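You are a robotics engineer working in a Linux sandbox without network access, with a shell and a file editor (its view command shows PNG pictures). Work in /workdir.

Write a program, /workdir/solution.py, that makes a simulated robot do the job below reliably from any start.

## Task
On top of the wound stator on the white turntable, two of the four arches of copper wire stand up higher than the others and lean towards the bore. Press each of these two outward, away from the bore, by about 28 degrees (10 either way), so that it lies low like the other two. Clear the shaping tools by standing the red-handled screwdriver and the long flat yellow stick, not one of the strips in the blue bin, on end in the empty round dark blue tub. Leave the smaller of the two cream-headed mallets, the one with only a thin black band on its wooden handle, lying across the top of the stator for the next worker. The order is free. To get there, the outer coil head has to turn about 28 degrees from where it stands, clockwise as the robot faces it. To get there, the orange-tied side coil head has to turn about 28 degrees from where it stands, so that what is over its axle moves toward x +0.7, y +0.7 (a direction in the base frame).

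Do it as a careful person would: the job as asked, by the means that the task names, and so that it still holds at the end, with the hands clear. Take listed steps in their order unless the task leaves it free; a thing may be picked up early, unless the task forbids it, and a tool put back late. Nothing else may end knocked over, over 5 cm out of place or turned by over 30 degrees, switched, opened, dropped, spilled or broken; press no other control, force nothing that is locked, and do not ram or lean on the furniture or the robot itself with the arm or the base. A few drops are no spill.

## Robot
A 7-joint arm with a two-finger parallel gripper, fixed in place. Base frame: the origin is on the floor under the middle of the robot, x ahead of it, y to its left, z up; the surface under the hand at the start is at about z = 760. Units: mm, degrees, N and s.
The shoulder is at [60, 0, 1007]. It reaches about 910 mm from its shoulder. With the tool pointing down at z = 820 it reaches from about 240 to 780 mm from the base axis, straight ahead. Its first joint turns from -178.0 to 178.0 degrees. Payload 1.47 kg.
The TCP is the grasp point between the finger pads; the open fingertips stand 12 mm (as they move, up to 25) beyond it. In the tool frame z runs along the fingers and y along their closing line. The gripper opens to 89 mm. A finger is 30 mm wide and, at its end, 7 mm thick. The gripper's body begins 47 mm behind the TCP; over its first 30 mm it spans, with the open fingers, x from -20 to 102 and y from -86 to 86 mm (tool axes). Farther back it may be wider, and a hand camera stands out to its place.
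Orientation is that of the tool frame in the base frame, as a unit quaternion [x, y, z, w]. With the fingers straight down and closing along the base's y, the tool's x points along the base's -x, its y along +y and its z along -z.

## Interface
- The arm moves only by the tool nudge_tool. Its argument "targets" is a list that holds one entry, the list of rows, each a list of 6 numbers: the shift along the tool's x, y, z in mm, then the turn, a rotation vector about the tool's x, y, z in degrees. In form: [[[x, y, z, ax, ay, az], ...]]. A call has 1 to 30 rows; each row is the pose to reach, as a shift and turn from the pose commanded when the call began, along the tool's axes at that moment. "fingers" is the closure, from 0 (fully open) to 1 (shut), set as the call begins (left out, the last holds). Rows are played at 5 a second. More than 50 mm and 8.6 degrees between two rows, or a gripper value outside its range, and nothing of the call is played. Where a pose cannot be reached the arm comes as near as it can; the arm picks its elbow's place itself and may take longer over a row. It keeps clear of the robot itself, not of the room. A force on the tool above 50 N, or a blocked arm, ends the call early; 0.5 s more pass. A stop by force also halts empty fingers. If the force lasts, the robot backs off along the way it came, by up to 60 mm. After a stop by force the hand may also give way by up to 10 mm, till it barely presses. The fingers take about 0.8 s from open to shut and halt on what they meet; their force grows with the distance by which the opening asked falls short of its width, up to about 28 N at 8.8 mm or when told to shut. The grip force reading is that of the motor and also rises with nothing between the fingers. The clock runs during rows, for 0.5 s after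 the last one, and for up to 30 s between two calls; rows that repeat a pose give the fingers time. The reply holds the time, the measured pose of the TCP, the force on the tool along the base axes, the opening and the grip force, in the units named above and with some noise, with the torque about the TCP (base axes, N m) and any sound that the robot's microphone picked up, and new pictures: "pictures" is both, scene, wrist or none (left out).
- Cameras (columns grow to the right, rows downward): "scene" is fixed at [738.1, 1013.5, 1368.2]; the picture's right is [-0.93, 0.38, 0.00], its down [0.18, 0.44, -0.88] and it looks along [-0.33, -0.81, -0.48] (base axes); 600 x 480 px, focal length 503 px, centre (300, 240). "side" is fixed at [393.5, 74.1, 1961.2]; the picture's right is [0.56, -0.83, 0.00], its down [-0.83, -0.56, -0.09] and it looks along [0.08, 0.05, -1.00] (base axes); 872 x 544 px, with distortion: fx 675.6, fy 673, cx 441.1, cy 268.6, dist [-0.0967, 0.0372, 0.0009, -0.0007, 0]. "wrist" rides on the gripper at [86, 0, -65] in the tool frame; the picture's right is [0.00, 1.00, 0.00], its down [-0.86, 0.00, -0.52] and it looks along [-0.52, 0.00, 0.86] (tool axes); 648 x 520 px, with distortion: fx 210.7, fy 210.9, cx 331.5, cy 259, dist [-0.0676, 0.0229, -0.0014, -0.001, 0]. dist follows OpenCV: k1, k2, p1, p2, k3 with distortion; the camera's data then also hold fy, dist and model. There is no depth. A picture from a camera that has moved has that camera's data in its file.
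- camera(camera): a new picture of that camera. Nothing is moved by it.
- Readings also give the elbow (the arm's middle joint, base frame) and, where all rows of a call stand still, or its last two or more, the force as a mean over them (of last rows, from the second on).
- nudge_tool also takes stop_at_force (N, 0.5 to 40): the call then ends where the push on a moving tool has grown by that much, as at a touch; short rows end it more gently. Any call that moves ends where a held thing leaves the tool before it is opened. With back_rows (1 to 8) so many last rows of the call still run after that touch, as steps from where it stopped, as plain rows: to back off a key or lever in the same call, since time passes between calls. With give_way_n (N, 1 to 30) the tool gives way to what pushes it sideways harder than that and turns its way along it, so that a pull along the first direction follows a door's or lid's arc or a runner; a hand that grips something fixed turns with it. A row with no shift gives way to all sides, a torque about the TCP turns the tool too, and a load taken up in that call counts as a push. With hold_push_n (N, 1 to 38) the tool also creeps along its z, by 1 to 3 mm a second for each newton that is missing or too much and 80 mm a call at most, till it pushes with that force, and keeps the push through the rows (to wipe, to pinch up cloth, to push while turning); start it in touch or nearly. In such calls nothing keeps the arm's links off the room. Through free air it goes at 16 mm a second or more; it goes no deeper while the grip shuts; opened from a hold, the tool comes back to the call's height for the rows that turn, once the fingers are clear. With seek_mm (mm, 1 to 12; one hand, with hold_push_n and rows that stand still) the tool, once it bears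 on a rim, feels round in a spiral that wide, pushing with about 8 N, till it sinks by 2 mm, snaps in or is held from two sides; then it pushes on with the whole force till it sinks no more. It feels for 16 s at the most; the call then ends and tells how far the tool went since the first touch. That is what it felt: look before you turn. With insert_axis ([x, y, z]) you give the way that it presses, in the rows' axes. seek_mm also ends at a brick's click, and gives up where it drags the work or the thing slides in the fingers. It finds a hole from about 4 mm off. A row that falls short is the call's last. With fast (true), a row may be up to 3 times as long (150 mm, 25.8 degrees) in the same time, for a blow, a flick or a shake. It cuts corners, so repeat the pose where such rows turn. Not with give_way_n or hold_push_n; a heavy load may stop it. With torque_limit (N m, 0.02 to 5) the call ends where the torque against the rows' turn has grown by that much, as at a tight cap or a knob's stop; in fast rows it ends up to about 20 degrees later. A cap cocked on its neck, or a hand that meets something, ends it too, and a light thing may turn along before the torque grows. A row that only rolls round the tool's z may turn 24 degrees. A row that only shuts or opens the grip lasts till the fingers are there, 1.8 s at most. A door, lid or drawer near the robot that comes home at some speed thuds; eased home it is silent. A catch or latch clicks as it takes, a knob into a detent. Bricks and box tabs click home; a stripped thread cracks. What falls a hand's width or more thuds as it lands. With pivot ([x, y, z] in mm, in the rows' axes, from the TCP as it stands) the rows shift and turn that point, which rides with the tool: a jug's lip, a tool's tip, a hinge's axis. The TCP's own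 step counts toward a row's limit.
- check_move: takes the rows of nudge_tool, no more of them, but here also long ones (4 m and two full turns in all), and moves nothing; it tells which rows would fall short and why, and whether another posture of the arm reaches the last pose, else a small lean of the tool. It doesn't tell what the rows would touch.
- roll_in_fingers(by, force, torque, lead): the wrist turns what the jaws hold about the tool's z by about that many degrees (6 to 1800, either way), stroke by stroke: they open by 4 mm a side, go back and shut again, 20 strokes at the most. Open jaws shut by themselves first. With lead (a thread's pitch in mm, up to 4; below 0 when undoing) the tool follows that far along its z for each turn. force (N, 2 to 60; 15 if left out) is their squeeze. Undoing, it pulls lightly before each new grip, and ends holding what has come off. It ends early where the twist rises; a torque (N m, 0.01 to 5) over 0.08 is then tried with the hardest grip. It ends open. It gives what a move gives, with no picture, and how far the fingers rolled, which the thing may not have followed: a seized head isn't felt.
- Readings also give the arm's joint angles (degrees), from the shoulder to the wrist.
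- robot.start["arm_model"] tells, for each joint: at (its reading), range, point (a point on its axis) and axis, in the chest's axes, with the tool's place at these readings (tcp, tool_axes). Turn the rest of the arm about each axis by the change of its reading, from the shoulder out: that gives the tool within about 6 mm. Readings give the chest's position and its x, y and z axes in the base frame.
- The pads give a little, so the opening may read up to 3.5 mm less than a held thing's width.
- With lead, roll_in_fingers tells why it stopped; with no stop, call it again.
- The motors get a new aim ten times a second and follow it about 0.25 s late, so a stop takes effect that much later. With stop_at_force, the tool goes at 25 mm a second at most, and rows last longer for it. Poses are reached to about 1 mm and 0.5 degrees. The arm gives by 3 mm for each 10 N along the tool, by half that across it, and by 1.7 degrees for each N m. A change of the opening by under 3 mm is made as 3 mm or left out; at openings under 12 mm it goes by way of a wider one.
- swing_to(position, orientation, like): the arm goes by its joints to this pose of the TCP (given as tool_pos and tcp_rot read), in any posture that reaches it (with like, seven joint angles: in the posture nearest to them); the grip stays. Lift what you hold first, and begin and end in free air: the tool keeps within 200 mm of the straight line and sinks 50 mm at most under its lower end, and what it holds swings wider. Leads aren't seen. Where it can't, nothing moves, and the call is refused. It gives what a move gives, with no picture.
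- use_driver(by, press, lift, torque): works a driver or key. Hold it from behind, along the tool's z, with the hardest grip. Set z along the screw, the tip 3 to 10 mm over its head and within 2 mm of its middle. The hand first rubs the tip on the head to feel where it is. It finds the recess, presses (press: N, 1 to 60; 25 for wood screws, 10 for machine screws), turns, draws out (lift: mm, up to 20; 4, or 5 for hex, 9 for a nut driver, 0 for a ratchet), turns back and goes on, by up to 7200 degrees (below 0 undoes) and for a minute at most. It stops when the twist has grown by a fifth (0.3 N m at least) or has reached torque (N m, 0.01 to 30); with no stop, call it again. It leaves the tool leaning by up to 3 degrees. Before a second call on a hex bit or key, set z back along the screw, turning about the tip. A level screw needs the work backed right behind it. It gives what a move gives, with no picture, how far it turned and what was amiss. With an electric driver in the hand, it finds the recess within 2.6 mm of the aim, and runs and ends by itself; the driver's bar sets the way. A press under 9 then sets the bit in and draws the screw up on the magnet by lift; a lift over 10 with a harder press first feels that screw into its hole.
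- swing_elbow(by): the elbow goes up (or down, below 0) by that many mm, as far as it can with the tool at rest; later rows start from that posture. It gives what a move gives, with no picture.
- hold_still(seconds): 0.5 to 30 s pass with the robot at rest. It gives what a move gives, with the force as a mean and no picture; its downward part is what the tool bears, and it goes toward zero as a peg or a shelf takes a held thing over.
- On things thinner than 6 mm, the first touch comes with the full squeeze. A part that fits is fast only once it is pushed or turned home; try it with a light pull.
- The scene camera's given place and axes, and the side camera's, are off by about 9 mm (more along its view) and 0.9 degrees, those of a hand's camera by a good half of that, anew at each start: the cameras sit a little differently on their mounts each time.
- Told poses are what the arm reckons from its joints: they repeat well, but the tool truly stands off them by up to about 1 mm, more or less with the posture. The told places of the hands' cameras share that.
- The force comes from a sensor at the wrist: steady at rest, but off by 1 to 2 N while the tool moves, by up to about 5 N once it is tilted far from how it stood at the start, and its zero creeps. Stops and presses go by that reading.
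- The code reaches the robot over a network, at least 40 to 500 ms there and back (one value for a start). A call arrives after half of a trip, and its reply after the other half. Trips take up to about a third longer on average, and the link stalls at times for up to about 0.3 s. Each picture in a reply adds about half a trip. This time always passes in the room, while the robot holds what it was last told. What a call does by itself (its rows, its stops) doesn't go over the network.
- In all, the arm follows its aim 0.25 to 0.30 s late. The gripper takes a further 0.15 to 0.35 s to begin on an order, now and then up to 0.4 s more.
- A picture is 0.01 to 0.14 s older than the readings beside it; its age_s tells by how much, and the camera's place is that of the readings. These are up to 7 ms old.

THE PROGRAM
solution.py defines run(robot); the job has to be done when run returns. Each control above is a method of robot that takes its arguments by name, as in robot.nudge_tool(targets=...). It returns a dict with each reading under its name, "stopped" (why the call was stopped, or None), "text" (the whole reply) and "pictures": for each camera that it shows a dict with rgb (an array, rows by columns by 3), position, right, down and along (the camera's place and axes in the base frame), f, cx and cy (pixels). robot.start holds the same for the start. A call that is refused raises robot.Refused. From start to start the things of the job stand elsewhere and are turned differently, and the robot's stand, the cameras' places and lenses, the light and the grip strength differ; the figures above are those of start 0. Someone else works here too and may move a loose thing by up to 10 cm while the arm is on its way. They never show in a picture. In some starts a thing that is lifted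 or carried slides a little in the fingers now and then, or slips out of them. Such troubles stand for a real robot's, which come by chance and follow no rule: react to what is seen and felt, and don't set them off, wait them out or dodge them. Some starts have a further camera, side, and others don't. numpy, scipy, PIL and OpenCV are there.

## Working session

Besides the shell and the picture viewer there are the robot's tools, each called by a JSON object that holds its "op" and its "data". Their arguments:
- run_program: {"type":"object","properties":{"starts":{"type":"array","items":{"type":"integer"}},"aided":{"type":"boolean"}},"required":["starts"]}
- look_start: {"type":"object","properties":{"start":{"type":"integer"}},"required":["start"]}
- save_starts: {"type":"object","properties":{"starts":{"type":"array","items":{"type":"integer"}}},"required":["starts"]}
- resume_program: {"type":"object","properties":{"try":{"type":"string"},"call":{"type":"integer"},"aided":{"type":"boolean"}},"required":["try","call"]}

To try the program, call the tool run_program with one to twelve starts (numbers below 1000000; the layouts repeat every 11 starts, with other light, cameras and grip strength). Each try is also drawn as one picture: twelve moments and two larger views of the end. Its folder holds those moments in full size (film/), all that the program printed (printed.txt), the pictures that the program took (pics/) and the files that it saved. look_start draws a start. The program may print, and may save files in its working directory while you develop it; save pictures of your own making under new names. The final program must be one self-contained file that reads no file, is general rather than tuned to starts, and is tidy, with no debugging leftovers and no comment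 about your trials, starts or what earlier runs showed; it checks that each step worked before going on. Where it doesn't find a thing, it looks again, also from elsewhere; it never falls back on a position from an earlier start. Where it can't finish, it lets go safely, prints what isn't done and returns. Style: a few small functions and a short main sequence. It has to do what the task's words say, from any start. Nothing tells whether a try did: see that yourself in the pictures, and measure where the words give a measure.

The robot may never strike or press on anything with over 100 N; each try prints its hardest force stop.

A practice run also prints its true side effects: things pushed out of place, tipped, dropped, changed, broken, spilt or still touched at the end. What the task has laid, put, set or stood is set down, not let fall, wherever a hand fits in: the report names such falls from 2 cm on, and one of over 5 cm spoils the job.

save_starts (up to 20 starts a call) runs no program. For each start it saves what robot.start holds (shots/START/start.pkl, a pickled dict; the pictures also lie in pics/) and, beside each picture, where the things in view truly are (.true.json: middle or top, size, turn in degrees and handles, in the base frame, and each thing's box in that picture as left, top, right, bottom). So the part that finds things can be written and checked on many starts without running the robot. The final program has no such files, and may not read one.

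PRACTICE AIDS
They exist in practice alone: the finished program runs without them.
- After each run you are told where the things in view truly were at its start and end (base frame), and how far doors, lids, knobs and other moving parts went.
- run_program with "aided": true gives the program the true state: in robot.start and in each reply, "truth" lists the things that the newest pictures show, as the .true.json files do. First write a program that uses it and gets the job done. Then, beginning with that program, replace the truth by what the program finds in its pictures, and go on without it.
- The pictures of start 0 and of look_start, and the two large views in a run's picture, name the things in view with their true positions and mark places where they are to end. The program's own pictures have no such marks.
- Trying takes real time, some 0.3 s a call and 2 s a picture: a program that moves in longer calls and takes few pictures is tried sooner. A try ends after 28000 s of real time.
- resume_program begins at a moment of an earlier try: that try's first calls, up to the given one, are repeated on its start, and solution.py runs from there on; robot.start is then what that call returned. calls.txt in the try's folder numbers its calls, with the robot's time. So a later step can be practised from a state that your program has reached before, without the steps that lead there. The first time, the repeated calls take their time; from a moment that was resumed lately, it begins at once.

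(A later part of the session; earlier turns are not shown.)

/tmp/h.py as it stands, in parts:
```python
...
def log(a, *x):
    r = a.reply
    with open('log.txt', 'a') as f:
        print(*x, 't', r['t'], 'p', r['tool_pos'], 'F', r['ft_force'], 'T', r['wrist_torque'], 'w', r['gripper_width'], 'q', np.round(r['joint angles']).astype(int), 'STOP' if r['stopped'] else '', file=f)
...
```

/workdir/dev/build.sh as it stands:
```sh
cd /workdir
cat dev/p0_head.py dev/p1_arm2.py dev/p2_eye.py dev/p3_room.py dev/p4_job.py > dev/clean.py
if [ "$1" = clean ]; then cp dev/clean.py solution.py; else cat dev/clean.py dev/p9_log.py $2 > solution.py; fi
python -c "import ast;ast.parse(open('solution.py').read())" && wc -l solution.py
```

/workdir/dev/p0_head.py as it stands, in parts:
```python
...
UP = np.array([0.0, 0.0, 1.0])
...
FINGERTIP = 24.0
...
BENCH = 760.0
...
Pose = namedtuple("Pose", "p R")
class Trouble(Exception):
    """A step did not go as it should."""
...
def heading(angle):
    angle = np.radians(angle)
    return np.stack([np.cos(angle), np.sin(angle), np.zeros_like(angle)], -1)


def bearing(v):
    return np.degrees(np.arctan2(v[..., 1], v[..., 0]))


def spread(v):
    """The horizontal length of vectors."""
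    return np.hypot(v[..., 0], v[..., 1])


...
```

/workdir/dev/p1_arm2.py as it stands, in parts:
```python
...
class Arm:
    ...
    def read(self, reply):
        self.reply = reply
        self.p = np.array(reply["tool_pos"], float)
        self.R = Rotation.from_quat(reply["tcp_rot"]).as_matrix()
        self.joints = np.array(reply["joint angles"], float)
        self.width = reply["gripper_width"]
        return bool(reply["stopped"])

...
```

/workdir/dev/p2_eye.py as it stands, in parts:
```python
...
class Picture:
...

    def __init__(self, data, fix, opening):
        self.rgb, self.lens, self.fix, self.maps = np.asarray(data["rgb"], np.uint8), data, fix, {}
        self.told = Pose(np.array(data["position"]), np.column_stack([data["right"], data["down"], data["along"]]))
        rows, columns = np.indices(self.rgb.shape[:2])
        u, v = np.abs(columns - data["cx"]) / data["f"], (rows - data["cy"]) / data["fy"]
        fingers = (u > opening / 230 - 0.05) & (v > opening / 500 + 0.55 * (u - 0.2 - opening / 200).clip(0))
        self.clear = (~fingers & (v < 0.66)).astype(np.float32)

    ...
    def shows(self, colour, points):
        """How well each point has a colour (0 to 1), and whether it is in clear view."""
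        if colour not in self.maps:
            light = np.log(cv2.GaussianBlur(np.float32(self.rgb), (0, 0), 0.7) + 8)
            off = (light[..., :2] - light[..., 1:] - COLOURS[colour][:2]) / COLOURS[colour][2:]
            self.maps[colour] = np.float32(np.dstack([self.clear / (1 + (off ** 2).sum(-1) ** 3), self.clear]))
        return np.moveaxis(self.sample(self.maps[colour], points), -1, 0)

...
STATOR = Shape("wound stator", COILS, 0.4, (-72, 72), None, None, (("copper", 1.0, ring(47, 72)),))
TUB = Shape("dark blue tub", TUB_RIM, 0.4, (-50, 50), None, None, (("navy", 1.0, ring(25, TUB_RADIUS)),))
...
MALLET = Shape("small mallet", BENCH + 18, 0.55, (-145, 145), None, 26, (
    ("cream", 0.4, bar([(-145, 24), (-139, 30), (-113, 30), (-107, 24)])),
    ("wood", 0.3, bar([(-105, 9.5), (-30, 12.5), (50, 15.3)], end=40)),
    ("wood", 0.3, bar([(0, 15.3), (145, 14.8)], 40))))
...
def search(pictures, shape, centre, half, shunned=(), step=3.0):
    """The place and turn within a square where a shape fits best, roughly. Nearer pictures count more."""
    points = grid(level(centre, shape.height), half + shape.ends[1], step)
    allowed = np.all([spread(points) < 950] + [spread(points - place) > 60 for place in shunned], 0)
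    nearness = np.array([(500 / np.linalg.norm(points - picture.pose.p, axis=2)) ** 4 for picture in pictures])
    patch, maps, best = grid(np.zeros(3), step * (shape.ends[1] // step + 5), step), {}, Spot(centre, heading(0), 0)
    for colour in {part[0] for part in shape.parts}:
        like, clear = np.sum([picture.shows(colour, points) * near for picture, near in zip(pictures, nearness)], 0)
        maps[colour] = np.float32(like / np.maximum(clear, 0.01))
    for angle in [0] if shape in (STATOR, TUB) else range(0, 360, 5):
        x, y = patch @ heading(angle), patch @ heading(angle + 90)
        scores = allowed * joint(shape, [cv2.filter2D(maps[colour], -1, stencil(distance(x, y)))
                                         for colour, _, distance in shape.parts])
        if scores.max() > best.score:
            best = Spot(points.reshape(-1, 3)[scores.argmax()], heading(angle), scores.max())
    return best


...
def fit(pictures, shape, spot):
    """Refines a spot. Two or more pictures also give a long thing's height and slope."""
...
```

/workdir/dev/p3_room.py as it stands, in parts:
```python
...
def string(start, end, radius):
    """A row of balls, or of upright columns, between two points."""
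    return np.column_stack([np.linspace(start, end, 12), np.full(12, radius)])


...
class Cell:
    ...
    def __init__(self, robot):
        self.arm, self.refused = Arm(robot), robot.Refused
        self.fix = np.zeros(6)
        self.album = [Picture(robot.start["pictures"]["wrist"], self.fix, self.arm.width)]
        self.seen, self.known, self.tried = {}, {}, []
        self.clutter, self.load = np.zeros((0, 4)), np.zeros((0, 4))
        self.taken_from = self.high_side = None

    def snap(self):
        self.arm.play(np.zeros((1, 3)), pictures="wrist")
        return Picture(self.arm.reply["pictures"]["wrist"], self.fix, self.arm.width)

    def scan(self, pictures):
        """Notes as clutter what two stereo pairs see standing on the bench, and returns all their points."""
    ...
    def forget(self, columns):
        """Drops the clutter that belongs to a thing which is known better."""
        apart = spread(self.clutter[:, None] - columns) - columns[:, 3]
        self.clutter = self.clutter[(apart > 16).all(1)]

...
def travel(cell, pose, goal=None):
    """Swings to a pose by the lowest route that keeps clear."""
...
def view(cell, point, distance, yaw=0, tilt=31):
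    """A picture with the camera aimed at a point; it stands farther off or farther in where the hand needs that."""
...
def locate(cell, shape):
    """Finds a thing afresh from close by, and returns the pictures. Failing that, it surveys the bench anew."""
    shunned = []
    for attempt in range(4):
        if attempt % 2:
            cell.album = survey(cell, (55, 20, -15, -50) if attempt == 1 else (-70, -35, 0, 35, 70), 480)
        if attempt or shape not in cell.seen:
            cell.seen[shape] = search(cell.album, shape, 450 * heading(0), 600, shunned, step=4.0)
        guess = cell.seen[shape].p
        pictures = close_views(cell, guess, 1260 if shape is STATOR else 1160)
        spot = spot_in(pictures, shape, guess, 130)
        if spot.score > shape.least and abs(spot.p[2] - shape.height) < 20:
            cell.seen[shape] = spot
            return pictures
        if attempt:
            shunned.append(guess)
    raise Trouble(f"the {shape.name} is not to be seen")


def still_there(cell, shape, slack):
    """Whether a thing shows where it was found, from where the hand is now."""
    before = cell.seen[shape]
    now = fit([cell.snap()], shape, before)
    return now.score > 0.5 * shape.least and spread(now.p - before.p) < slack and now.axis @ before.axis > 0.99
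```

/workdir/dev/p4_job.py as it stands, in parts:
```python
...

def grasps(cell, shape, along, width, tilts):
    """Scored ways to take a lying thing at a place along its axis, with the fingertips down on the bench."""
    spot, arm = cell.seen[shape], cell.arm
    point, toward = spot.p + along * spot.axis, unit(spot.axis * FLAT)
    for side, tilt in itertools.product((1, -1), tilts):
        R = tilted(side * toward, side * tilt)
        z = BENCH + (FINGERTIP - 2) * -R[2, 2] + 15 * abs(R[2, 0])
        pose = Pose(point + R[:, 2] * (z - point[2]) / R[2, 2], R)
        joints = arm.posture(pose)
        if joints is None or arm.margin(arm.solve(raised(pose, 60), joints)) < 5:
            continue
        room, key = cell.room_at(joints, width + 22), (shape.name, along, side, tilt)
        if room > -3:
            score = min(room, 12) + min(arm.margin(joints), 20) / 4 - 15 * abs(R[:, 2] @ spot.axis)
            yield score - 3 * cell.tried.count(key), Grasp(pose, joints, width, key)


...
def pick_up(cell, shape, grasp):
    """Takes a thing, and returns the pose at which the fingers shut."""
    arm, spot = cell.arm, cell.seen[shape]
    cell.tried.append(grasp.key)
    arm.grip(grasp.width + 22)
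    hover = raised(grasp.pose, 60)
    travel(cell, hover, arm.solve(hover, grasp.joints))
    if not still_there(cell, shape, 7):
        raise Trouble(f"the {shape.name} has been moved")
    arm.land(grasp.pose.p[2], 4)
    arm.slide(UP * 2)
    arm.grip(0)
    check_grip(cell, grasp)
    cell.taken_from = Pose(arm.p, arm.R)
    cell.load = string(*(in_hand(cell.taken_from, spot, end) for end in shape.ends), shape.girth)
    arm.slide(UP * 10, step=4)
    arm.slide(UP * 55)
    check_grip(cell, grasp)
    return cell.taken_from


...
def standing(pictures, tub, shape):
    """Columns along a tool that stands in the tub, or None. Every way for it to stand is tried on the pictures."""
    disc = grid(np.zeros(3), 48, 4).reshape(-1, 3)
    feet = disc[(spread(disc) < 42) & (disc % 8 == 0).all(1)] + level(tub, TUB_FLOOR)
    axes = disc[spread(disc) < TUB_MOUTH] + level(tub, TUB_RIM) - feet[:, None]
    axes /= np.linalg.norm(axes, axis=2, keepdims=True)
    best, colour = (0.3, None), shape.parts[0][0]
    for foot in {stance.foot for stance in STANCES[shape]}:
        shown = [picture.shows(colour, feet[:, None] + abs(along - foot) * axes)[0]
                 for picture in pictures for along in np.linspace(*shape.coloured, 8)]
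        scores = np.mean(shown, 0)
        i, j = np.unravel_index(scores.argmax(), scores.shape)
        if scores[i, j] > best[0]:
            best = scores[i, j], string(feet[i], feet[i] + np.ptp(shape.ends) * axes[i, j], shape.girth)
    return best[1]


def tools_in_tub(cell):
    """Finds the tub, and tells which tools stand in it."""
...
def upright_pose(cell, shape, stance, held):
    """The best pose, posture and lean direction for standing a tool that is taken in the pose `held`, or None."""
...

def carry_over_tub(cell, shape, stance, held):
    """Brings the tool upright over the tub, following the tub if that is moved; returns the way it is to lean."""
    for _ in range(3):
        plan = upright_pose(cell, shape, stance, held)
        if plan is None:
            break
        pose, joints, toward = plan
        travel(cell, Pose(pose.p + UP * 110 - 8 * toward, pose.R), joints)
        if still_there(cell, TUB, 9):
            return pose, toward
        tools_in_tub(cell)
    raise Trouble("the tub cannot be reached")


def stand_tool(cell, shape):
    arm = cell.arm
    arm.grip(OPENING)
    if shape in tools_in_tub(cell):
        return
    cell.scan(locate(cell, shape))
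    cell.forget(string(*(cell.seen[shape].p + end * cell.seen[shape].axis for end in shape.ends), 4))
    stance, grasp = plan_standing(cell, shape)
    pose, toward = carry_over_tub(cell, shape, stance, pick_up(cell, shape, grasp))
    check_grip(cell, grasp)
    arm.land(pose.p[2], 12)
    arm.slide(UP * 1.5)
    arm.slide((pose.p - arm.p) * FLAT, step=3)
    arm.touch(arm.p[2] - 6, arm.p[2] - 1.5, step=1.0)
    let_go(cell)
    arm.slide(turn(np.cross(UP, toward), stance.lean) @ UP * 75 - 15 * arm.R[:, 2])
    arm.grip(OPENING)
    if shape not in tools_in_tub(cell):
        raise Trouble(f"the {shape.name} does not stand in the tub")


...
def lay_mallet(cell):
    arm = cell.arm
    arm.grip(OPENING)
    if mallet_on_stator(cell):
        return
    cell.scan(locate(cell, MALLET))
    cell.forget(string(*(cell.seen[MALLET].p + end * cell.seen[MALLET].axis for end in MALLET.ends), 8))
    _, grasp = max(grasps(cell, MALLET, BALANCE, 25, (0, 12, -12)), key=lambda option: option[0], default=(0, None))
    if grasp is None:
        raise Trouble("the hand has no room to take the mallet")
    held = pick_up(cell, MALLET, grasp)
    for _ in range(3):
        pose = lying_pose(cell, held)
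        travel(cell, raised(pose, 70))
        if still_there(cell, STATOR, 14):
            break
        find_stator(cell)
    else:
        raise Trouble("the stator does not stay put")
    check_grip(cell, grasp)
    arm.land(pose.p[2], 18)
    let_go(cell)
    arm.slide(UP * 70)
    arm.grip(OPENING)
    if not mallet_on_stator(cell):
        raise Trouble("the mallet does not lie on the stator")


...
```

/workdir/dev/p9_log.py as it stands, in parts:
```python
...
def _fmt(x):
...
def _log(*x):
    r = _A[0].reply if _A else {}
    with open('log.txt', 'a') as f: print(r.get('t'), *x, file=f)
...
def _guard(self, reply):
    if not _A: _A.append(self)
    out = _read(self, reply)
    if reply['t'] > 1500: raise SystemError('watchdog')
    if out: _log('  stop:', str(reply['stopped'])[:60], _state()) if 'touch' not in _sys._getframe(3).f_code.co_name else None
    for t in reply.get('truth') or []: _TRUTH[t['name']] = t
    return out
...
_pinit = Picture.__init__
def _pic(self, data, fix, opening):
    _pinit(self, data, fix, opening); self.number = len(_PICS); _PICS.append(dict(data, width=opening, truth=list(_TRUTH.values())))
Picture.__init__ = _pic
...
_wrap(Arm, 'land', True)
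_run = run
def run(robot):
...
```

View /workdir/v/h.png

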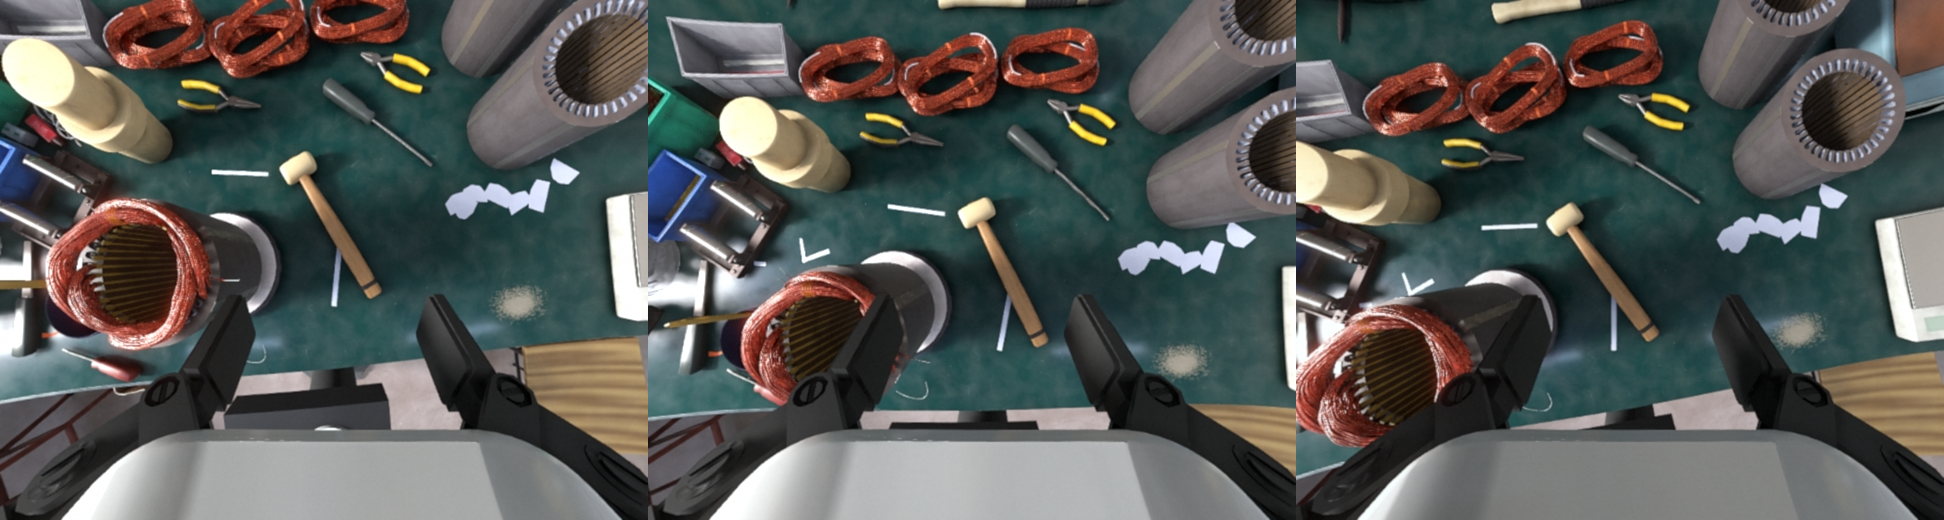

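```bash
cd /workdir && python - <<'E'
import re
def sub(f,a,b,n=1):
    s=open(f).read(); assert s.count(a)>=1,(f,a); open(f,'w').write(s.replace(a,b) if n==0 else s.replace(a,b,n))
f='dev/p2_eye.py'
sub(f,'def __init__(self, data, fix, opening):','def __init__(self, data, fix, opening, laden=False):')
sub(f,'self.clear = (~fingers & (v < 0.66)).astype(np.float32)','self.clear = np.float32(~fingers & (v < 0.66) & (u >= 0.17 * laden))')
sub(f,'allowed = np.all([spread(points) < 950] + [spread(points - place) > 60 for place in shunned], 0)',
 'allowed = np.all([spread(points) < 900, points[..., 0] > 100, spread(points - centre) < half]\n                     + [spread(points - place) > 60 for place in shunned], 0)')
sub(f,'"""The place and turn within a square where','"""The place and turn near a centre where')
f='dev/p3_room.py'
sub(f,'self.fix, self.arm.width)\n\n    def scan','self.fix, self.arm.width, len(self.load) > 0)\n\n    def scan')
sub(f,'450 * heading(0), 600,','300 * heading(0), 750,')
sub(f,'''def still_there(cell, shape, slack):
    """Whether a thing shows where it was found, from where the hand is now."""
    before = cell.seen[shape]
    now = fit([cell.snap()], shape, before)
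''','''def still_there(cell, shape, picture, slack):
    """Whether a picture shows a thing where it was found."""
    before = cell.seen[shape]
    now = fit([picture], shape, before)
''')
f='dev/p4_job.py'
sub(f,'z = BENCH + (FINGERTIP - 2) * -R[2, 2]','z = BENCH + (FINGERTIP + 1) * -R[2, 2]')
sub(f,'still_there(cell, shape, 7)','still_there(cell, shape, cell.snap(), 7)')
sub(f,'still_there(cell, STATOR, 14)','still_there(cell, STATOR, cell.snap(), 14)')
s=open(f).read()
a=s.index('def carry_over_tub'); b=s.index('def stand_tool')
s=s[:a]+'''def carry_over_tub(cell, shape, stance, held):
    """Looks at the tub once more and brings the tool upright over it; returns its pose and the way it is to lean."""
    tub = cell.seen[TUB].p
    aside = heading(bearing(tub) + 90)
    aside *= np.sign(aside @ (tub - cell.seen[STATOR].p))
    if not still_there(cell, TUB, view(cell, tub + 90 * aside, 260), 6):
        tools_in_tub(cell)
    plan = upright_pose(cell, shape, stance, held)
    if plan is None:
        raise Trouble("the tub cannot be reached")
    pose, joints, toward = plan
    travel(cell, Pose(pose.p + UP * 110 - 8 * toward, pose.R), joints)
    return pose, toward


'''+s[b:]
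s=s.replace('''    cell.scan(locate(cell, shape))
    cell.forget(string(*(cell.seen[shape].p + end * cell.seen[shape].axis for end in shape.ends), 4))
''','''    find_lying(cell, shape, 4)
''').replace('''    cell.scan(locate(cell, MALLET))
    cell.forget(string(*(cell.seen[MALLET].p + end * cell.seen[MALLET].axis for end in MALLET.ends), 8))
''','''    find_lying(cell, MALLET, 22)
''').replace('''def grasps(cell''','''def find_lying(cell, shape, radius):
    """Finds a thing on the bench, and the clutter that is farther than `radius` from its axis."""
    cell.scan(locate(cell, shape))
    spot = cell.seen[shape]
    cell.forget(string(*(spot.p + end * spot.axis for end in shape.ends), radius))


def grasps(cell''')
s=s.replace('''        shown = [picture.shows(colour, feet[:, None] + abs(along - foot) * axes)[0]
                 for picture in pictures for along in np.linspace(*shape.coloured, 8)]
        scores = np.mean(shown, 0)
''','''        like, clear = np.mean([picture.shows(colour, feet[:, None] + abs(along - foot) * axes)
                               for picture in pictures for along in np.linspace(*shape.coloured, 8)], 0)
        scores = like / np.maximum(clear, 0.5)
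''')
open(f,'w').write(s)
f='dev/p9_log.py'
sub(f,'def _pic(self, data, fix, opening):\n    _pinit(self, data, fix, opening);','def _pic(self, data, fix, opening, laden=False):\n    _pinit(self, data, fix, opening, laden);')
sub(f,'width=opening,','width=opening, laden=laden,')
sub(f,"reply['t'] > 1500","reply['t'] > 750")
sub(f,"_run = run","""_letgo = let_go
def let_go(cell):
    if len(cell.load):
        pic = cell.snap()
        if TUB in cell.seen and spread(cell.arm.p - cell.seen[TUB].p) < 70: fit([pic], TUB, cell.seen[TUB])
        _log('  before letting go', _fmt(pic), _fmt(cell.arm.joints))
    _letgo(cell)
    _log('  after letting go', _fmt(cell.snap()))
_run = run""")
E
sh dev/build.sh
```

```text
983 solution.py
```

{"op": "run_program", "data": {"starts": [2,4,0], "aided": true}}

```text
start 2: the program ran to its end; ended at 381 s after 205 calls; force stops 0; side effects: none; picture: runs/013_start2/film.png
truly, at the start (base frame, mm): outer coil head middle [501.0, 118.0, 971.0], turned to -28.0 degrees (shut -30.0, open 14.0); orange-tied side coil head middle [494.0, 174.0, 973.0], turned to -28.0 degrees (shut -30.0, open 14.0); red screwdriver middle [304.0, 431.0, 769.0], turned 66.0 degrees; dark blue tub middle [430.0, 360.0, 803.0], turned -90.0 degrees; yellow slot stick middle [486.0, 537.0, 769.0], turned -85.0 degrees; small nylon mallet middle [521.0, -54.0, 774.0], turned -154.0 degrees; wound stator middle [468.0, 148.0, 872.0], turned -135.0 degrees; untied side coil head middle [438.0, 118.0, 964.0], turned to -0.0 degrees (shut -30.0, open 14.0); inner coil head middle [438.0, 182.0, 964.0], turned to -0.0 degrees (shut -30.0, open 36.0); insulation paper strip middle [432.0, -49.0, 760.0], its own corners [[376.0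, -33.0, 760.0], [375.0, -42.0, 760.0], [488.0, -65.0, 760.0], [490.0, -56.0, 760.0]], 100% lying open; turntable middle [470.0, 150.0, 776.0], turned to 0.0 degrees (shut 0.0, open 360.0); thread offcut middle [290.0, 127.0, 761.0]; turntable base middle [470.0, 150.0, 765.0], turned -90.0 degrees
truly, at the end (base frame, mm): outer coil head middle [510.0, 111.0, 961.0], turned to 1.3 degrees (shut -30.0, open 14.0); orange-tied side coil head middle [502.0, 183.0, 963.0], turned to 1.2 degrees (shut -30.0, open 14.0); red screwdriver middle [415.0, 379.0, 841.0], turned -49.0 degrees; dark blue tub middle [430.0, 359.0, 803.0], turned -91.0 degrees; yellow slot stick middle [389.0, 348.0, 836.0], turned -167.0 degrees; small nylon mallet middle [474.0, 125.0, 981.0], turned -87.0 degrees; wound stator middle [468.0, 148.0, 872.0], turned -134.0 degrees; untied side coil head middle [439.0, 117.0, 964.0], turned to -0.2 degrees (shut -30.0, open 14.0); inner coil head middle [438.0, 181.0, 964.0], turned to -0.2 degrees (shut -30.0, open 36.0); turntable middle [470.0, 150.0, 776.0], turned to 1.0 degrees (shut 0.0, open 360.0); turntable base middle [470.0, 150.0, 765.0], turned -90.0 degrees; insulation paper strip middle [432.0, -49.0, 760.0], its own corners [[376.0, -33.0, 760.0], [375.0, -42.0, 760.0], [488.0, -65.0, 760.0], [490.0, -56.0, 760.0]], 100% lying open; insulation paper strip middle [647.0, 116.0, 760.0], its own corners [[652.0, 171.0, 760.0], [635.0, 62.0, 760.0], [641.0, 61.0, 760.0], [659.0, 170.0, 760.0]], 100% lying open; thread offcut middle [290.0, 127.0, 761.0]
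truly, parts that move: outer coil head turns from -30 (shut) to 14 (open) degrees: -28 at the start, -28 to 1.3 on the way, 1.3 at the end; orange-tied side coil head turns from -30 (shut) to 14 (open) degrees: -28 at the start, -28 to 1.2 on the way, 1.2 at the end; untied side coil head turns from -30 (shut) to 14 (open) degrees: -0 at the start, -0.3 to -0 on the way, -0.2 at the end; inner coil head turns from -30 (shut) to 36 (open) degrees: -0 at the start, -0.2 to -0 on the way, -0.2 at the end; turntable turns from 0 (shut) to 360 (open) degrees: 0 at the start, -2.6 to 4.6 on the way, 1 at the end; cradle roller turns from 0 (shut) to 360 (open) degrees: -0 at the start, -0 to -0 on the way, -0 at the end; tongs arm turns from 0 (shut) to 17 (open) degrees: -0 at the start, -0 to -0 on the way, -0 at the end; cradle roller turns from 0 (shut) to 360 (open) degrees: -0 at the start, -0 to -0 on the way, -0 at the end

start 4: the program ran to its end; ended at 385 s after 212 calls; force stops 0; side effects: none; picture: runs/013_start4/film.png
truly, at the start (base frame, mm): outer coil head middle [438.0, -412.0, 971.0], turned to -28.0 degrees (shut -30.0, open 14.0); orange-tied side coil head middle [473.0, -367.0, 973.0], turned to -28.0 degrees (shut -30.0, open 14.0); red screwdriver middle [482.0, -84.0, 769.0], turned -134.0 degrees; dark blue tub middle [555.0, -214.0, 803.0], turned 148.0 degrees; yellow slot stick middle [724.0, -105.0, 769.0], turned -130.0 degrees; small nylon mallet middle [330.0, -548.0, 774.0], turned 161.0 degrees; wound stator middle [435.0, -368.0, 872.0], turned -180.0 degrees; inner coil head middle [438.0, -323.0, 964.0], turned to -0.0 degrees (shut -30.0, open 36.0); untied side coil head middle [393.0, -368.0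, 964.0], turned to -0.0 degrees (shut -30.0, open 14.0)
truly, at the end (base frame, mm): outer coil head middle [439.0, -423.0, 962.0], turned to 0.1 degrees (shut -30.0, open 14.0); orange-tied side coil head middle [483.0, -367.0, 966.0], turned to -4.8 degrees (shut -30.0, open 14.0); red screwdriver middle [576.0, -196.0, 841.0], turned 147.0 degrees; dark blue tub middle [555.0, -213.0, 803.0], turned 146.0 degrees; yellow slot stick middle [555.0, -171.0, 836.0], turned 91.0 degrees; small nylon mallet middle [421.0, -385.0, 983.0], turned -137.0 degrees; wound stator middle [435.0, -368.0, 872.0], turned -179.0 degrees; untied side coil head middle [393.0, -368.0, 964.0], turned to -0.2 degrees (shut -30.0, open 14.0); inner coil head middle [438.0, -323.0, 964.0], turned to -0.2 degrees (shut -30.0, open 36.0); turntable middle [439.0, -368.0, 776.0], turned to 0.8 degrees (shut 0.0, open 360.0); turntable base middle [439.0, -368.0, 765.0], turned -135.0 degrees; insulation paper strip middle [271.0, -482.0, 760.0], its own corners [[243.0, -431.0, 760.0], [235.0, -436.0, 760.0], [299.0, -532.0, 760.0], [307.0, -527.0, 760.0]], 100% lying open; thread offcut middle [295.0, -257.0, 761.0]; insulation paper strip middle [539.0, -517.0, 760.0], its own corners [[582.0, -482.0, 760.0], [493.0, -546.0, 760.0], [497.0, -552.0, 760.0], [586.0, -487.0, 760.0]], 100% lying open
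truly, parts that move: outer coil head turns from -30 (shut) to 14 (open) degrees: -28 at the start, -28 to 0.1 on the way, 0.1 at the end; orange-tied side coil head turns from -30 (shut) to 14 (open) degrees: -28 at the start, -28 to -4.8 on the way, -4.8 at the end; inner coil head turns from -30 (shut) to 36 (open) degrees: -0 at the start, -0.2 to -0 on the way, -0.2 at the end; untied side coil head turns from -30 (shut) to 14 (open) degrees: -0 at the start, -0.3 to -0 on the way, -0.2 at the end; turntable turns from 0 (shut) to 360 (open) degrees: 0 at the start, -5.1 to 3 on the way, 0.8 at the end; cradle roller turns from 0 (shut) to 360 (open) degrees: -0 at the start, -0 to -0 on the way, -0 at the end; cradle roller turns from 0 (shut) to 360 (open) degrees: -0 at the start, -0 to -0 on the way, -0 at the end; cradle roller turns from 0 (shut) to 360 (open) degrees: -0 at the start, -0 to -0 on the way, -0 at the end

start 0: the program ran to its end; ended at 467 s after 264 calls; force stops 0; side effects: none; picture: runs/013_start0/film.png
truly, at the start (base frame, mm): outer coil head middle [551.0, 68.0, 971.0], turned to -28.0 degrees (shut -30.0, open 14.0); orange-tied side coil head middle [544.0, 124.0, 973.0], turned to -28.0 degrees (shut -30.0, open 14.0); red screwdriver middle [394.0, 444.0, 769.0], turned 2.0 degrees; dark blue tub middle [462.0, 310.0, 803.0], turned 91.0 degrees; yellow slot stick middle [536.0, 488.0, 769.0], turned -85.0 degrees; small nylon mallet middle [571.0, -104.0, 774.0], turned -154.0 degrees; wound stator middle [518.0, 98.0, 872.0], turned -135.0 degrees; inner coil head middle [488.0, 132.0, 964.0], turned to -0.0 degrees (shut -30.0, open 36.0); untied side coil head middle [488.0, 68.0, 964.0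], turned to -0.0 degrees (shut -30.0, open 14.0)
truly, at the end (base frame, mm): outer coil head middle [558.0, 60.0, 962.0], turned to -0.5 degrees (shut -30.0, open 14.0); orange-tied side coil head middle [552.0, 130.0, 965.0], turned to -4.0 degrees (shut -30.0, open 14.0); red screwdriver middle [477.0, 329.0, 841.0], turned -10.0 degrees; dark blue tub middle [457.0, 309.0, 803.0], turned 80.0 degrees; yellow slot stick middle [417.0, 319.0, 835.0], turned -175.0 degrees; small nylon mallet middle [517.0, 76.0, 983.0], turned -100.0 degrees; wound stator middle [518.0, 98.0, 872.0], turned -137.0 degrees; untied side coil head middle [487.0, 69.0, 964.0], turned to -0.2 degrees (shut -30.0, open 14.0); inner coil head middle [490.0, 132.0, 964.0], turned to -0.2 degrees (shut -30.0, open 36.0); turntable middle [520.0, 100.0, 776.0], turned to -1.6 degrees (shut 0.0, open 360.0); turntable base middle [520.0, 100.0, 765.0], turned -90.0 degrees; insulation paper strip middle [482.0, -99.0, 760.0], its own corners [[426.0, -83.0, 760.0], [425.0, -92.0, 760.0], [538.0, -115.0, 760.0], [540.0, -106.0, 760.0]], 100% lying open; insulation paper strip middle [697.0, 66.0, 760.0], its own corners [[702.0, 121.0, 760.0], [685.0, 12.0, 760.0], [691.0, 11.0, 760.0], [709.0, 120.0, 760.0]], 100% lying open; thread offcut middle [340.0, 77.0, 761.0]
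truly, parts that move: outer coil head turns from -30 (shut) to 14 (open) degrees: -28 at the start, -28 to -0.5 on the way, -0.5 at the end; orange-tied side coil head turns from -30 (shut) to 14 (open) degrees: -28 at the start, -28 to -4 on the way, -4 at the end; inner coil head turns from -30 (shut) to 36 (open) degrees: -0 at the start, -0.2 to -0 on the way, -0.2 at the end; untied side coil head turns from -30 (shut) to 14 (open) degrees: -0 at the start, -0.3 to -0 on the way, -0.2 at the end; turntable turns from 0 (shut) to 360 (open) degrees: 0 at the start, -3.3 to 3.6 on the way, -1.6 at the end; long-nose pliers handle turns from 0 (shut) to 32 (open) degrees: 0 at the start, 0 to 0 on the way, 0 at the end; cradle roller turns from 0 (shut) to 360 (open) degrees: -0 at the start, -0 to -0 on the way, -0 at the end; tongs arm turns from 0 (shut) to 17 (open) degrees: -0 at the start, -0 to -0 on the way, -0 at the end
```

View /workdir/runs/013_start2/film.png

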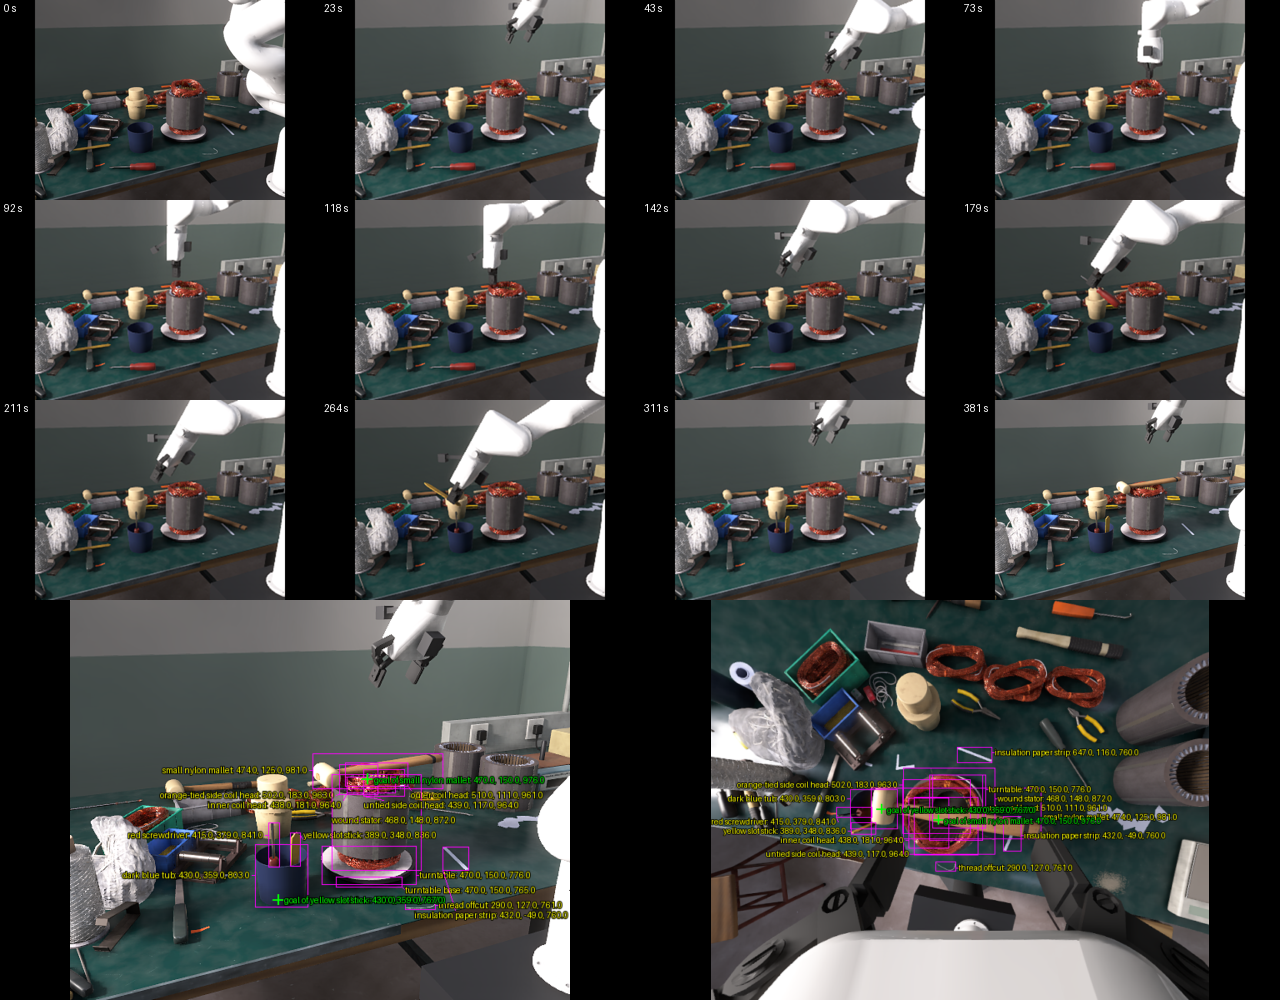

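```bash
cd /workdir; cat > lg.sh <<'E'
for r in "$@"; do echo "== $r"; grep -v "leave_crest\|crest_height\| standing \|let_go \[\|raised_side" runs/$r/log.txt | sed 's/np.int64//g; s/Spot//g; s/ F \[[^]]*\]//' | cut -c1-175; done
E
sh lg.sh 013_start2 013_start0
```

```text
== 013_start2
24.1 spot_in [[#4 #5 #6] stator [470.0, 146.0, 968.0] 130] -> ([469.2, 145.0, 968.0] yaw 0 sl 0.0 s 0.71) 
43.3 spot_in [[#7 #8 #9 #10 #11] stator [469.2, 145.0, 968.0] 40] -> ([470.0, 146.2, 968.0] yaw 0 sl 0.0 s 0.67) 
131.8 press_coil_heads [] -> None | p [508.3, 111.1, 1042.1] w 0.0
142.3 spot_in [[#12 #13 #14] tub [432.0, 356.0, 845.0] 130] -> ([431.7, 358.9, 845.0] yaw 0 sl 0.0 s 0.66) 
142.3 tools_in_tub [] -> [] 
153.9 spot_in [[#15 #16 #17] screwdriver [290.0, 394.0, 772.0] 130] -> ([291.4, 399.8, 773.0] yaw 66 sl -4.5 s 0.94) 
153.9 plan_standing [ screwdriver] -> [foot-43 Grasp((68, 1, (0)) [61, 26, 0, 115, 0, 39, -5])] 
162.6   glance [#18] ([291.0, 400.4, 773.0] yaw 65 sl -4.5 s 0.92) off 0.8
168.0 land [ 785.0 4] -> None | p [319.6, 461.1, 785.6] w 27.7
174.8 pick_up [ screwdriver Grasp((68, 1, (0)) [61, 26, 0, 115, 0, 39, -5])] -> Pose([320, 461, 787] g0 az123 camz0.0) | p [319.2, 461.6, 852.5] w 6.5
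177.4   glance [#19] ([431.3, 360.2, 845.0] yaw 0 sl 0.0 s 0.67) off 1.3
184.9 carry_over_tub [ screwdriver foot-43 Pose([320, 461, 787] g0 az123 camz0.0)] -> [Pose([392, 385, 873] g95 az-15 camz1.0) [-0.7, 0.7, 0.0]] | p [397.1, 379.5, 983.2] w 6.
193.0 land [ 873.0 12] -> None | p [397.0, 379.6, 873.9] w 6.5
198.2   glance [#20] ([430.7, 357.9, 845.0] yaw 0 sl 0.0 s 0.00) off 1.4
198.2   before letting go #20 [77.6, 37.9, 1.7, 118.7, -88.7, 96.9, 156.7]
201.4   after letting go #21
217.8 spot_in [[#22 #23 #24] tub [431.7, 358.9, 845.0] 130] -> ([431.7, 359.2, 845.0] yaw 0 sl 0.0 s 0.60) 
217.8 tools_in_tub [] -> [screwdriver] 
217.8 stand_tool [ screwdriver] -> None | p [452.1, 317.0, 1059.6] w 88.9
227.9 spot_in [[#25 #26 #27] tub [431.7, 359.2, 845.0] 130] -> ([431.3, 359.0, 845.0] yaw 0 sl 0.0 s 0.61) 
227.9 tools_in_tub [] -> [screwdriver] 
241.0 spot_in [[#28 #29 #30] stick [485.5, 541.5, 767.0] 130] -> ([487.1, 538.0, 769.3] yaw 95 sl 5.0 s 0.95) 
241.0 plan_standing [ stick] -> [foot72.5 Grasp((-40, 1, np.float64(10.0)) [47, 43, 0, 86, 11, 44, -56])] 
249.7   glance [#31] ([487.6, 537.8, 769.3] yaw 95 sl 5.0 s 0.99) off 0.5
255.2 land [ 787.2 4] -> None | p [491.5, 494.8, 786.8] w 40.3
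262.0 pick_up [ stick Grasp((-40, 1, np.float64(10.0)) [47, 43, 0, 86, 11, 44, -56])] -> Pose([491, 495, 790] g10 az95 camz0.2) | p [490.3, 494.2, 853.8] w 18.6
265.2   glance [#32] ([431.2, 359.4, 845.0] yaw 0 sl 0.0 s 0.71) off 0.5
270.7 carry_over_tub [ stick foot72.5 Pose([491, 495, 790] g10 az95 camz0.2)] -> [Pose([362, 340, 874] g93 az15 camz-1.0) [-1.0, -0.3, 0.0]] | p [370.1, 342.4, 983.7] w 18.6
278.9 land [ 873.6 12] -> None | p [369.9, 342.9, 873.8] w 18.6
284.0   before letting go #33 [72.9, 20.5, 3.9, 152.0, -118.9, 91.1, -7.3]
287.3   after letting go #34
302.5 spot_in [[#35 #36 #37] tub [431.3, 359.0, 845.0] 130] -> ([430.6, 358.5, 845.0] yaw 0 sl 0.0 s 0.53) 
302.5 tools_in_tub [] -> [screwdriver stick] 
302.5 stand_tool [ stick] -> None | p [451.6, 317.6, 1060.2] w 88.5
313.9 spot_in [[#38 #39 #40] stator [470.0, 146.2, 968.0] 130] -> ([473.3, 146.8, 968.0] yaw 0 sl 0.0 s 0.80) 
313.9 spot_in [[#38 #39 #40] mallet [473.3, 146.8, 968.0] 60] -> ([454.4, 92.2, 992.0] yaw 44 sl -3.0 s 0.16) 
313.9 mallet_on_stator [] -> False 
326.1 spot_in [[#41 #42 #43] mallet [525.0, -55.0, 778.0] 130] -> ([519.6, -56.8, 779.5] yaw -155 sl -5.6 s 0.86) 
336.7   glance [#44] ([518.1, -55.7, 779.5] yaw -154 sl -5.6 s 0.83) off 1.9
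342.3 land [ 785.0 4] -> None | p [551.3, -42.0, 783.7] w 47.1
349.0 pick_up [ mallet Grasp((-35, 1, 0) [-5, 21, 0, 123, 0, 36, 150])] -> Pose([551, -42, 786] g0 az58 camz-0.0) | p [550.8, -41.7, 850.2] w 25.5
349.0 lying_pose [ Pose([551, -42, 786] g0 az58 camz-0.0)] -> Pose([473, 157, 989] g3 az-89 camz0.0) 
356.1   glance [#45] ([472.6, 146.6, 968.0] yaw 0 sl 0.0 s 0.73) off 0.7
363.0 land [ 989.5 18] -> None | p [473.3, 157.6, 991.4] w 25.5
363.9   before letting go #46 [20.5, -5.1, 1.6, 118.3, -2.7, 68.0, 110.2]
367.3   after letting go #47
381.1 spot_in [[#48 #49 #50] stator [473.3, 146.8, 968.0] 130] -> ([473.4, 147.2, 968.0] yaw 0 sl 0.0 s 0.71) 
381.1 spot_in [[#48 #49 #50] mallet [473.4, 147.2, 968.0] 60] -> ([475.0, 118.8, 988.2] yaw -87 sl -2.6 s 0.75) 
381.1 mallet_on_stator [] -> True 
381.1 lay_mallet [] -> None | p [476.3, 101.5, 1159.7] w 88.9
381.1 cpu 42 fix [-0.4  4.4  1.2 -0.4 -0.5  0.2]
== 013_start0
19.9 spot_in [[#4 #5 #6] stator [518.0, 94.0, 968.0] 130] -> ([523.4, 93.6, 968.0] yaw 0 sl 0.0 s 0.53) 
37.6 spot_in [[#7 #8 #9 #10 #11] stator [523.4, 93.6, 968.0] 40] -> ([519.5, 95.9, 968.0] yaw 0 sl 0.0 s 0.69) 
121.0 press_coil_heads [] -> None | p [548.9, 53.7, 1042.2] w 0.0
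130.7 spot_in [[#12 #13 #14] tub [464.0, 308.0, 845.0] 130] -> ([463.2, 308.6, 845.0] yaw 0 sl 0.0 s 0.62) 
130.7 tools_in_tub [] -> [] 
143.0 spot_in [[#15 #16 #17] screwdriver [362.0, 442.0, 772.0] 130] -> ([361.3, 442.2, 771.2] yaw 2 sl -3.5 s 0.91) 
143.0 plan_standing [ screwdriver] -> [foot-43 Grasp((68, 1, (-20)) [45, 45, 0, 80, 14, 70, 36])] 
151.2   glance [#18] ([353.3, 442.5, 771.2] yaw 2 sl -3.5 s 0.83) off 8.0
151.2 !! pick_up [ screwdriver Grasp((68, 1, (-20)) [45, 45, 0, 80, 14, 70, 36])] Trouble('the red screwdriver has been moved') | p [437.0, 445.3, 849.2] w 28.5
151.2 !! stand_tool [ screwdriver] Trouble('the red screwdriver has been moved') | p [437.0, 445.3, 849.2] w 28.5
154.2   after letting go #19
156.7 back_off [] -> None | p [436.7, 445.9, 958.7] w 50.4
167.1 spot_in [[#20 #21 #22] tub [463.2, 308.6, 845.0] 130] -> ([463.1, 308.8, 845.0] yaw 0 sl 0.0 s 0.62) 
167.1 tools_in_tub [] -> [] 
175.2 spot_in [[#23 #24 #25] screwdriver [361.3, 442.2, 771.2] 130] -> ([361.1, 442.1, 769.7] yaw 2 sl -1.8 s 0.91) 
175.2 plan_standing [ screwdriver] -> [foot-43 Grasp((68, -1, (-20)) [45, 45, 0, 80, 14, 70, -144])] 
186.3   glance [#26] ([360.8, 443.6, 769.7] yaw 2 sl -1.8 s 0.91) off 1.5
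191.6 land [ 788.6 4] -> None | p [437.0, 445.2, 789.1] w 28.5
197.9 pick_up [ screwdriver Grasp((68, -1, (-20)) [45, 45, 0, 80, 14, 70, -144])] -> Pose([437, 445, 791] g20 az-178 camz0.3) | p [436.9, 444.9, 856.5] w 6.3
203.3   glance [#27] ([464.1, 308.4, 845.0] yaw 0 sl 0.0 s 0.70) off 1.1
210.1 carry_over_tub [ screwdriver foot-43 Pose([437, 445, 791] g20 az-178 camz0.3)] -> [Pose([458, 323, 882] g72 az30 camz-0.9) [0.5, 0.9, 0.0]] | p [453.1, 315.9, 992.2] w 6
218.1 land [ 882.1 12] -> None | p [454.2, 316.6, 882.7] w 6.3
222.9   glance [#28] ([465.3, 315.8, 845.0] yaw 0 sl 0.0 s 0.13) off 7.4
222.9   before letting go #28 [40.7, 4.0, 2.6, 147.7, -161.6, 44.5, -9.2]
226.1   after letting go #29
243.6 spot_in [[#30 #31 #32] tub [463.1, 308.8, 845.0] 130] -> ([465.5, 311.7, 845.0] yaw 0 sl 0.0 s 0.60) 
243.6 tools_in_tub [] -> [screwdriver] 
243.6 stand_tool [ screwdriver] -> None | p [478.2, 265.4, 1059.8] w 88.8
254.3 spot_in [[#33 #34 #35] tub [465.5, 311.7, 845.0] 130] -> ([465.3, 311.8, 845.0] yaw 0 sl 0.0 s 0.59) 
254.3 tools_in_tub [] -> [screwdriver] 
267.4 spot_in [[#36 #37 #38] stick [537.5, 489.5, 767.0] 130] -> ([537.9, 486.7, 765.1] yaw 95 sl 7.1 s 0.93) 
267.4 plan_standing [ stick] -> [foot72.5 Grasp((-40, 1, np.float64(10.0)) [40, 44, 0, 86, 12, 45, -62])] 
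275.6   glance [#39] ([538.4, 484.1, 765.1] yaw 95 sl 7.1 s 0.98) off 2.6
281.0 land [ 787.2 4] -> None | p [542.2, 442.2, 786.8] w 40.8
287.3 pick_up [ stick Grasp((-40, 1, np.float64(10.0)) [40, 44, 0, 86, 12, 45, -62])] -> Pose([542, 442, 789] g10 az94 camz0.2) | p [541.4, 442.5, 853.4] w 18.9
290.4   glance [#40] ([465.8, 311.0, 845.0] yaw 0 sl 0.0 s 0.69) off 1.0
290.4 !! carry_over_tub [ stick foot72.5 Pose([542, 442, 789] g10 az94 camz0.2)] Trouble('the tub cannot be reached') | p [386.6, 359.6, 1004.8] w 18.9
290.4 !! stand_tool [ stick] Trouble('the tub cannot be reached') | p [386.6, 359.6, 1004.8] w 18.9
300.5   before letting go #41 [38.7, 43.7, 2.2, 85.6, 9.1, 45.5, -61.2]
303.6   after letting go #42
306.1 back_off [] -> None | p [542.2, 442.4, 898.9] w 40.5
317.3 spot_in [[#43 #44 #45] tub [465.3, 311.8, 845.0] 130] -> ([465.2, 312.2, 845.0] yaw 0 sl 0.0 s 0.58) 
317.3 tools_in_tub [] -> [screwdriver] 
326.8 spot_in [[#46 #47 #48] stick [537.9, 486.7, 765.1] 130] -> ([539.7, 486.7, 765.6] yaw 95 sl 7.5 s 0.93) 
326.8 plan_standing [ stick] -> [foot72.5 Grasp((-40, -1, np.float64(10.0)) [40, 44, 0, 85, 11, 45, 118])] 
335.1   glance [#49] ([536.8, 489.8, 765.6] yaw 97 sl 7.5 s 0.36) off 4.2
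340.5 land [ 787.2 4] -> None | p [543.6, 442.1, 786.7] w 40.8
347.0 pick_up [ stick Grasp((-40, -1, np.float64(10.0)) [40, 44, 0, 85, 11, 45, 118])] -> Pose([544, 442, 789] g10 az95 camz-0.2) | p [543.6, 442.5, 853.7] w 18.9
350.8   glance [#50] ([465.7, 311.5, 845.0] yaw 0 sl 0.0 s 0.70) off 0.9
357.7 carry_over_tub [ stick foot72.5 Pose([544, 442, 789] g10 az95 camz-0.2)] -> [Pose([391, 332, 873] g95 az-15 camz1.0) [-1.0, 0.3, 0.0]] | p [398.4, 330.1, 982.2] w 18.9
365.2 land [ 872.7 12] -> None | p [398.6, 329.6, 874.8] w 18.9
369.9   before letting go #51 [75.2, 33.1, 2.8, 128.9, -89.7, 97.6, 162.1]
372.8   after letting go #52
387.6 spot_in [[#53 #54 #55] tub [465.2, 312.2, 845.0] 130] -> ([458.6, 307.4, 845.0] yaw 0 sl 0.0 s 0.56) 
387.6 tools_in_tub [] -> [screwdriver stick] 
387.6 stand_tool [ stick] -> None | p [480.7, 269.0, 1059.6] w 88.8
398.5 spot_in [[#56 #57 #58] stator [519.5, 95.9, 968.0] 130] -> ([522.3, 96.4, 968.0] yaw 0 sl 0.0 s 0.84) 
398.5 spot_in [[#56 #57 #58] mallet [522.3, 96.4, 968.0] 60] -> ([505.4, 39.0, 965.3] yaw 32 sl -32.3 s 0.16) 
398.5 mallet_on_stator [] -> False 
413.1 spot_in [[#59 #60 #61] mallet [573.0, -103.0, 778.0] 130] -> ([568.5, -106.8, 779.0] yaw -154 sl -5.7 s 0.87) 
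423.7   glance [#62] ([568.0, -105.5, 779.0] yaw -154 sl -5.7 s 0.83) off 1.4
429.1 land [ 785.0 4] -> None | p [600.4, -91.9, 783.8] w 47.1
435.4 pick_up [ mallet Grasp((-35, 1, 0) [-10, 29, 0, 110, 0, 41, 145])] -> Pose([600, -92, 786] g0 az166 camz0.0) | p [600.0, -92.8, 851.0] w 25.5
435.4 lying_pose [ Pose([600, -92, 786] g0 az166 camz0.0)] -> Pose([524, 106, 990] g3 az-103 camz0.1) 
442.3   glance [#63] ([522.0, 97.3, 968.0] yaw 0 sl 0.0 s 0.75) off 1.0
449.9 land [ 989.7 18] -> None | p [523.7, 106.3, 993.9] w 25.5
450.7   before letting go #64 [14.1, 1.4, 0.2, 110.6, -3.0, 69.5, 115.2]
453.8   after letting go #65
467.3 spot_in [[#66 #67 #68] stator [522.3, 96.4, 968.0] 130] -> ([522.5, 96.4, 968.0] yaw 0 sl 0.0 s 0.73) 
467.3 spot_in [[#66 #67 #68] mallet [522.5, 96.4, 968.0] 60] -> ([516.2, 71.9, 988.3] yaw -100 sl -2.9 s 0.83) 
467.3 mallet_on_stator [] -> True 
467.3 lay_mallet [] -> None | p [519.5, 50.7, 1160.0] w 88.8
467.3 cpu 54 fix [ 4.4  4.9 -1.  -0.3 -0.1  0.2]
```

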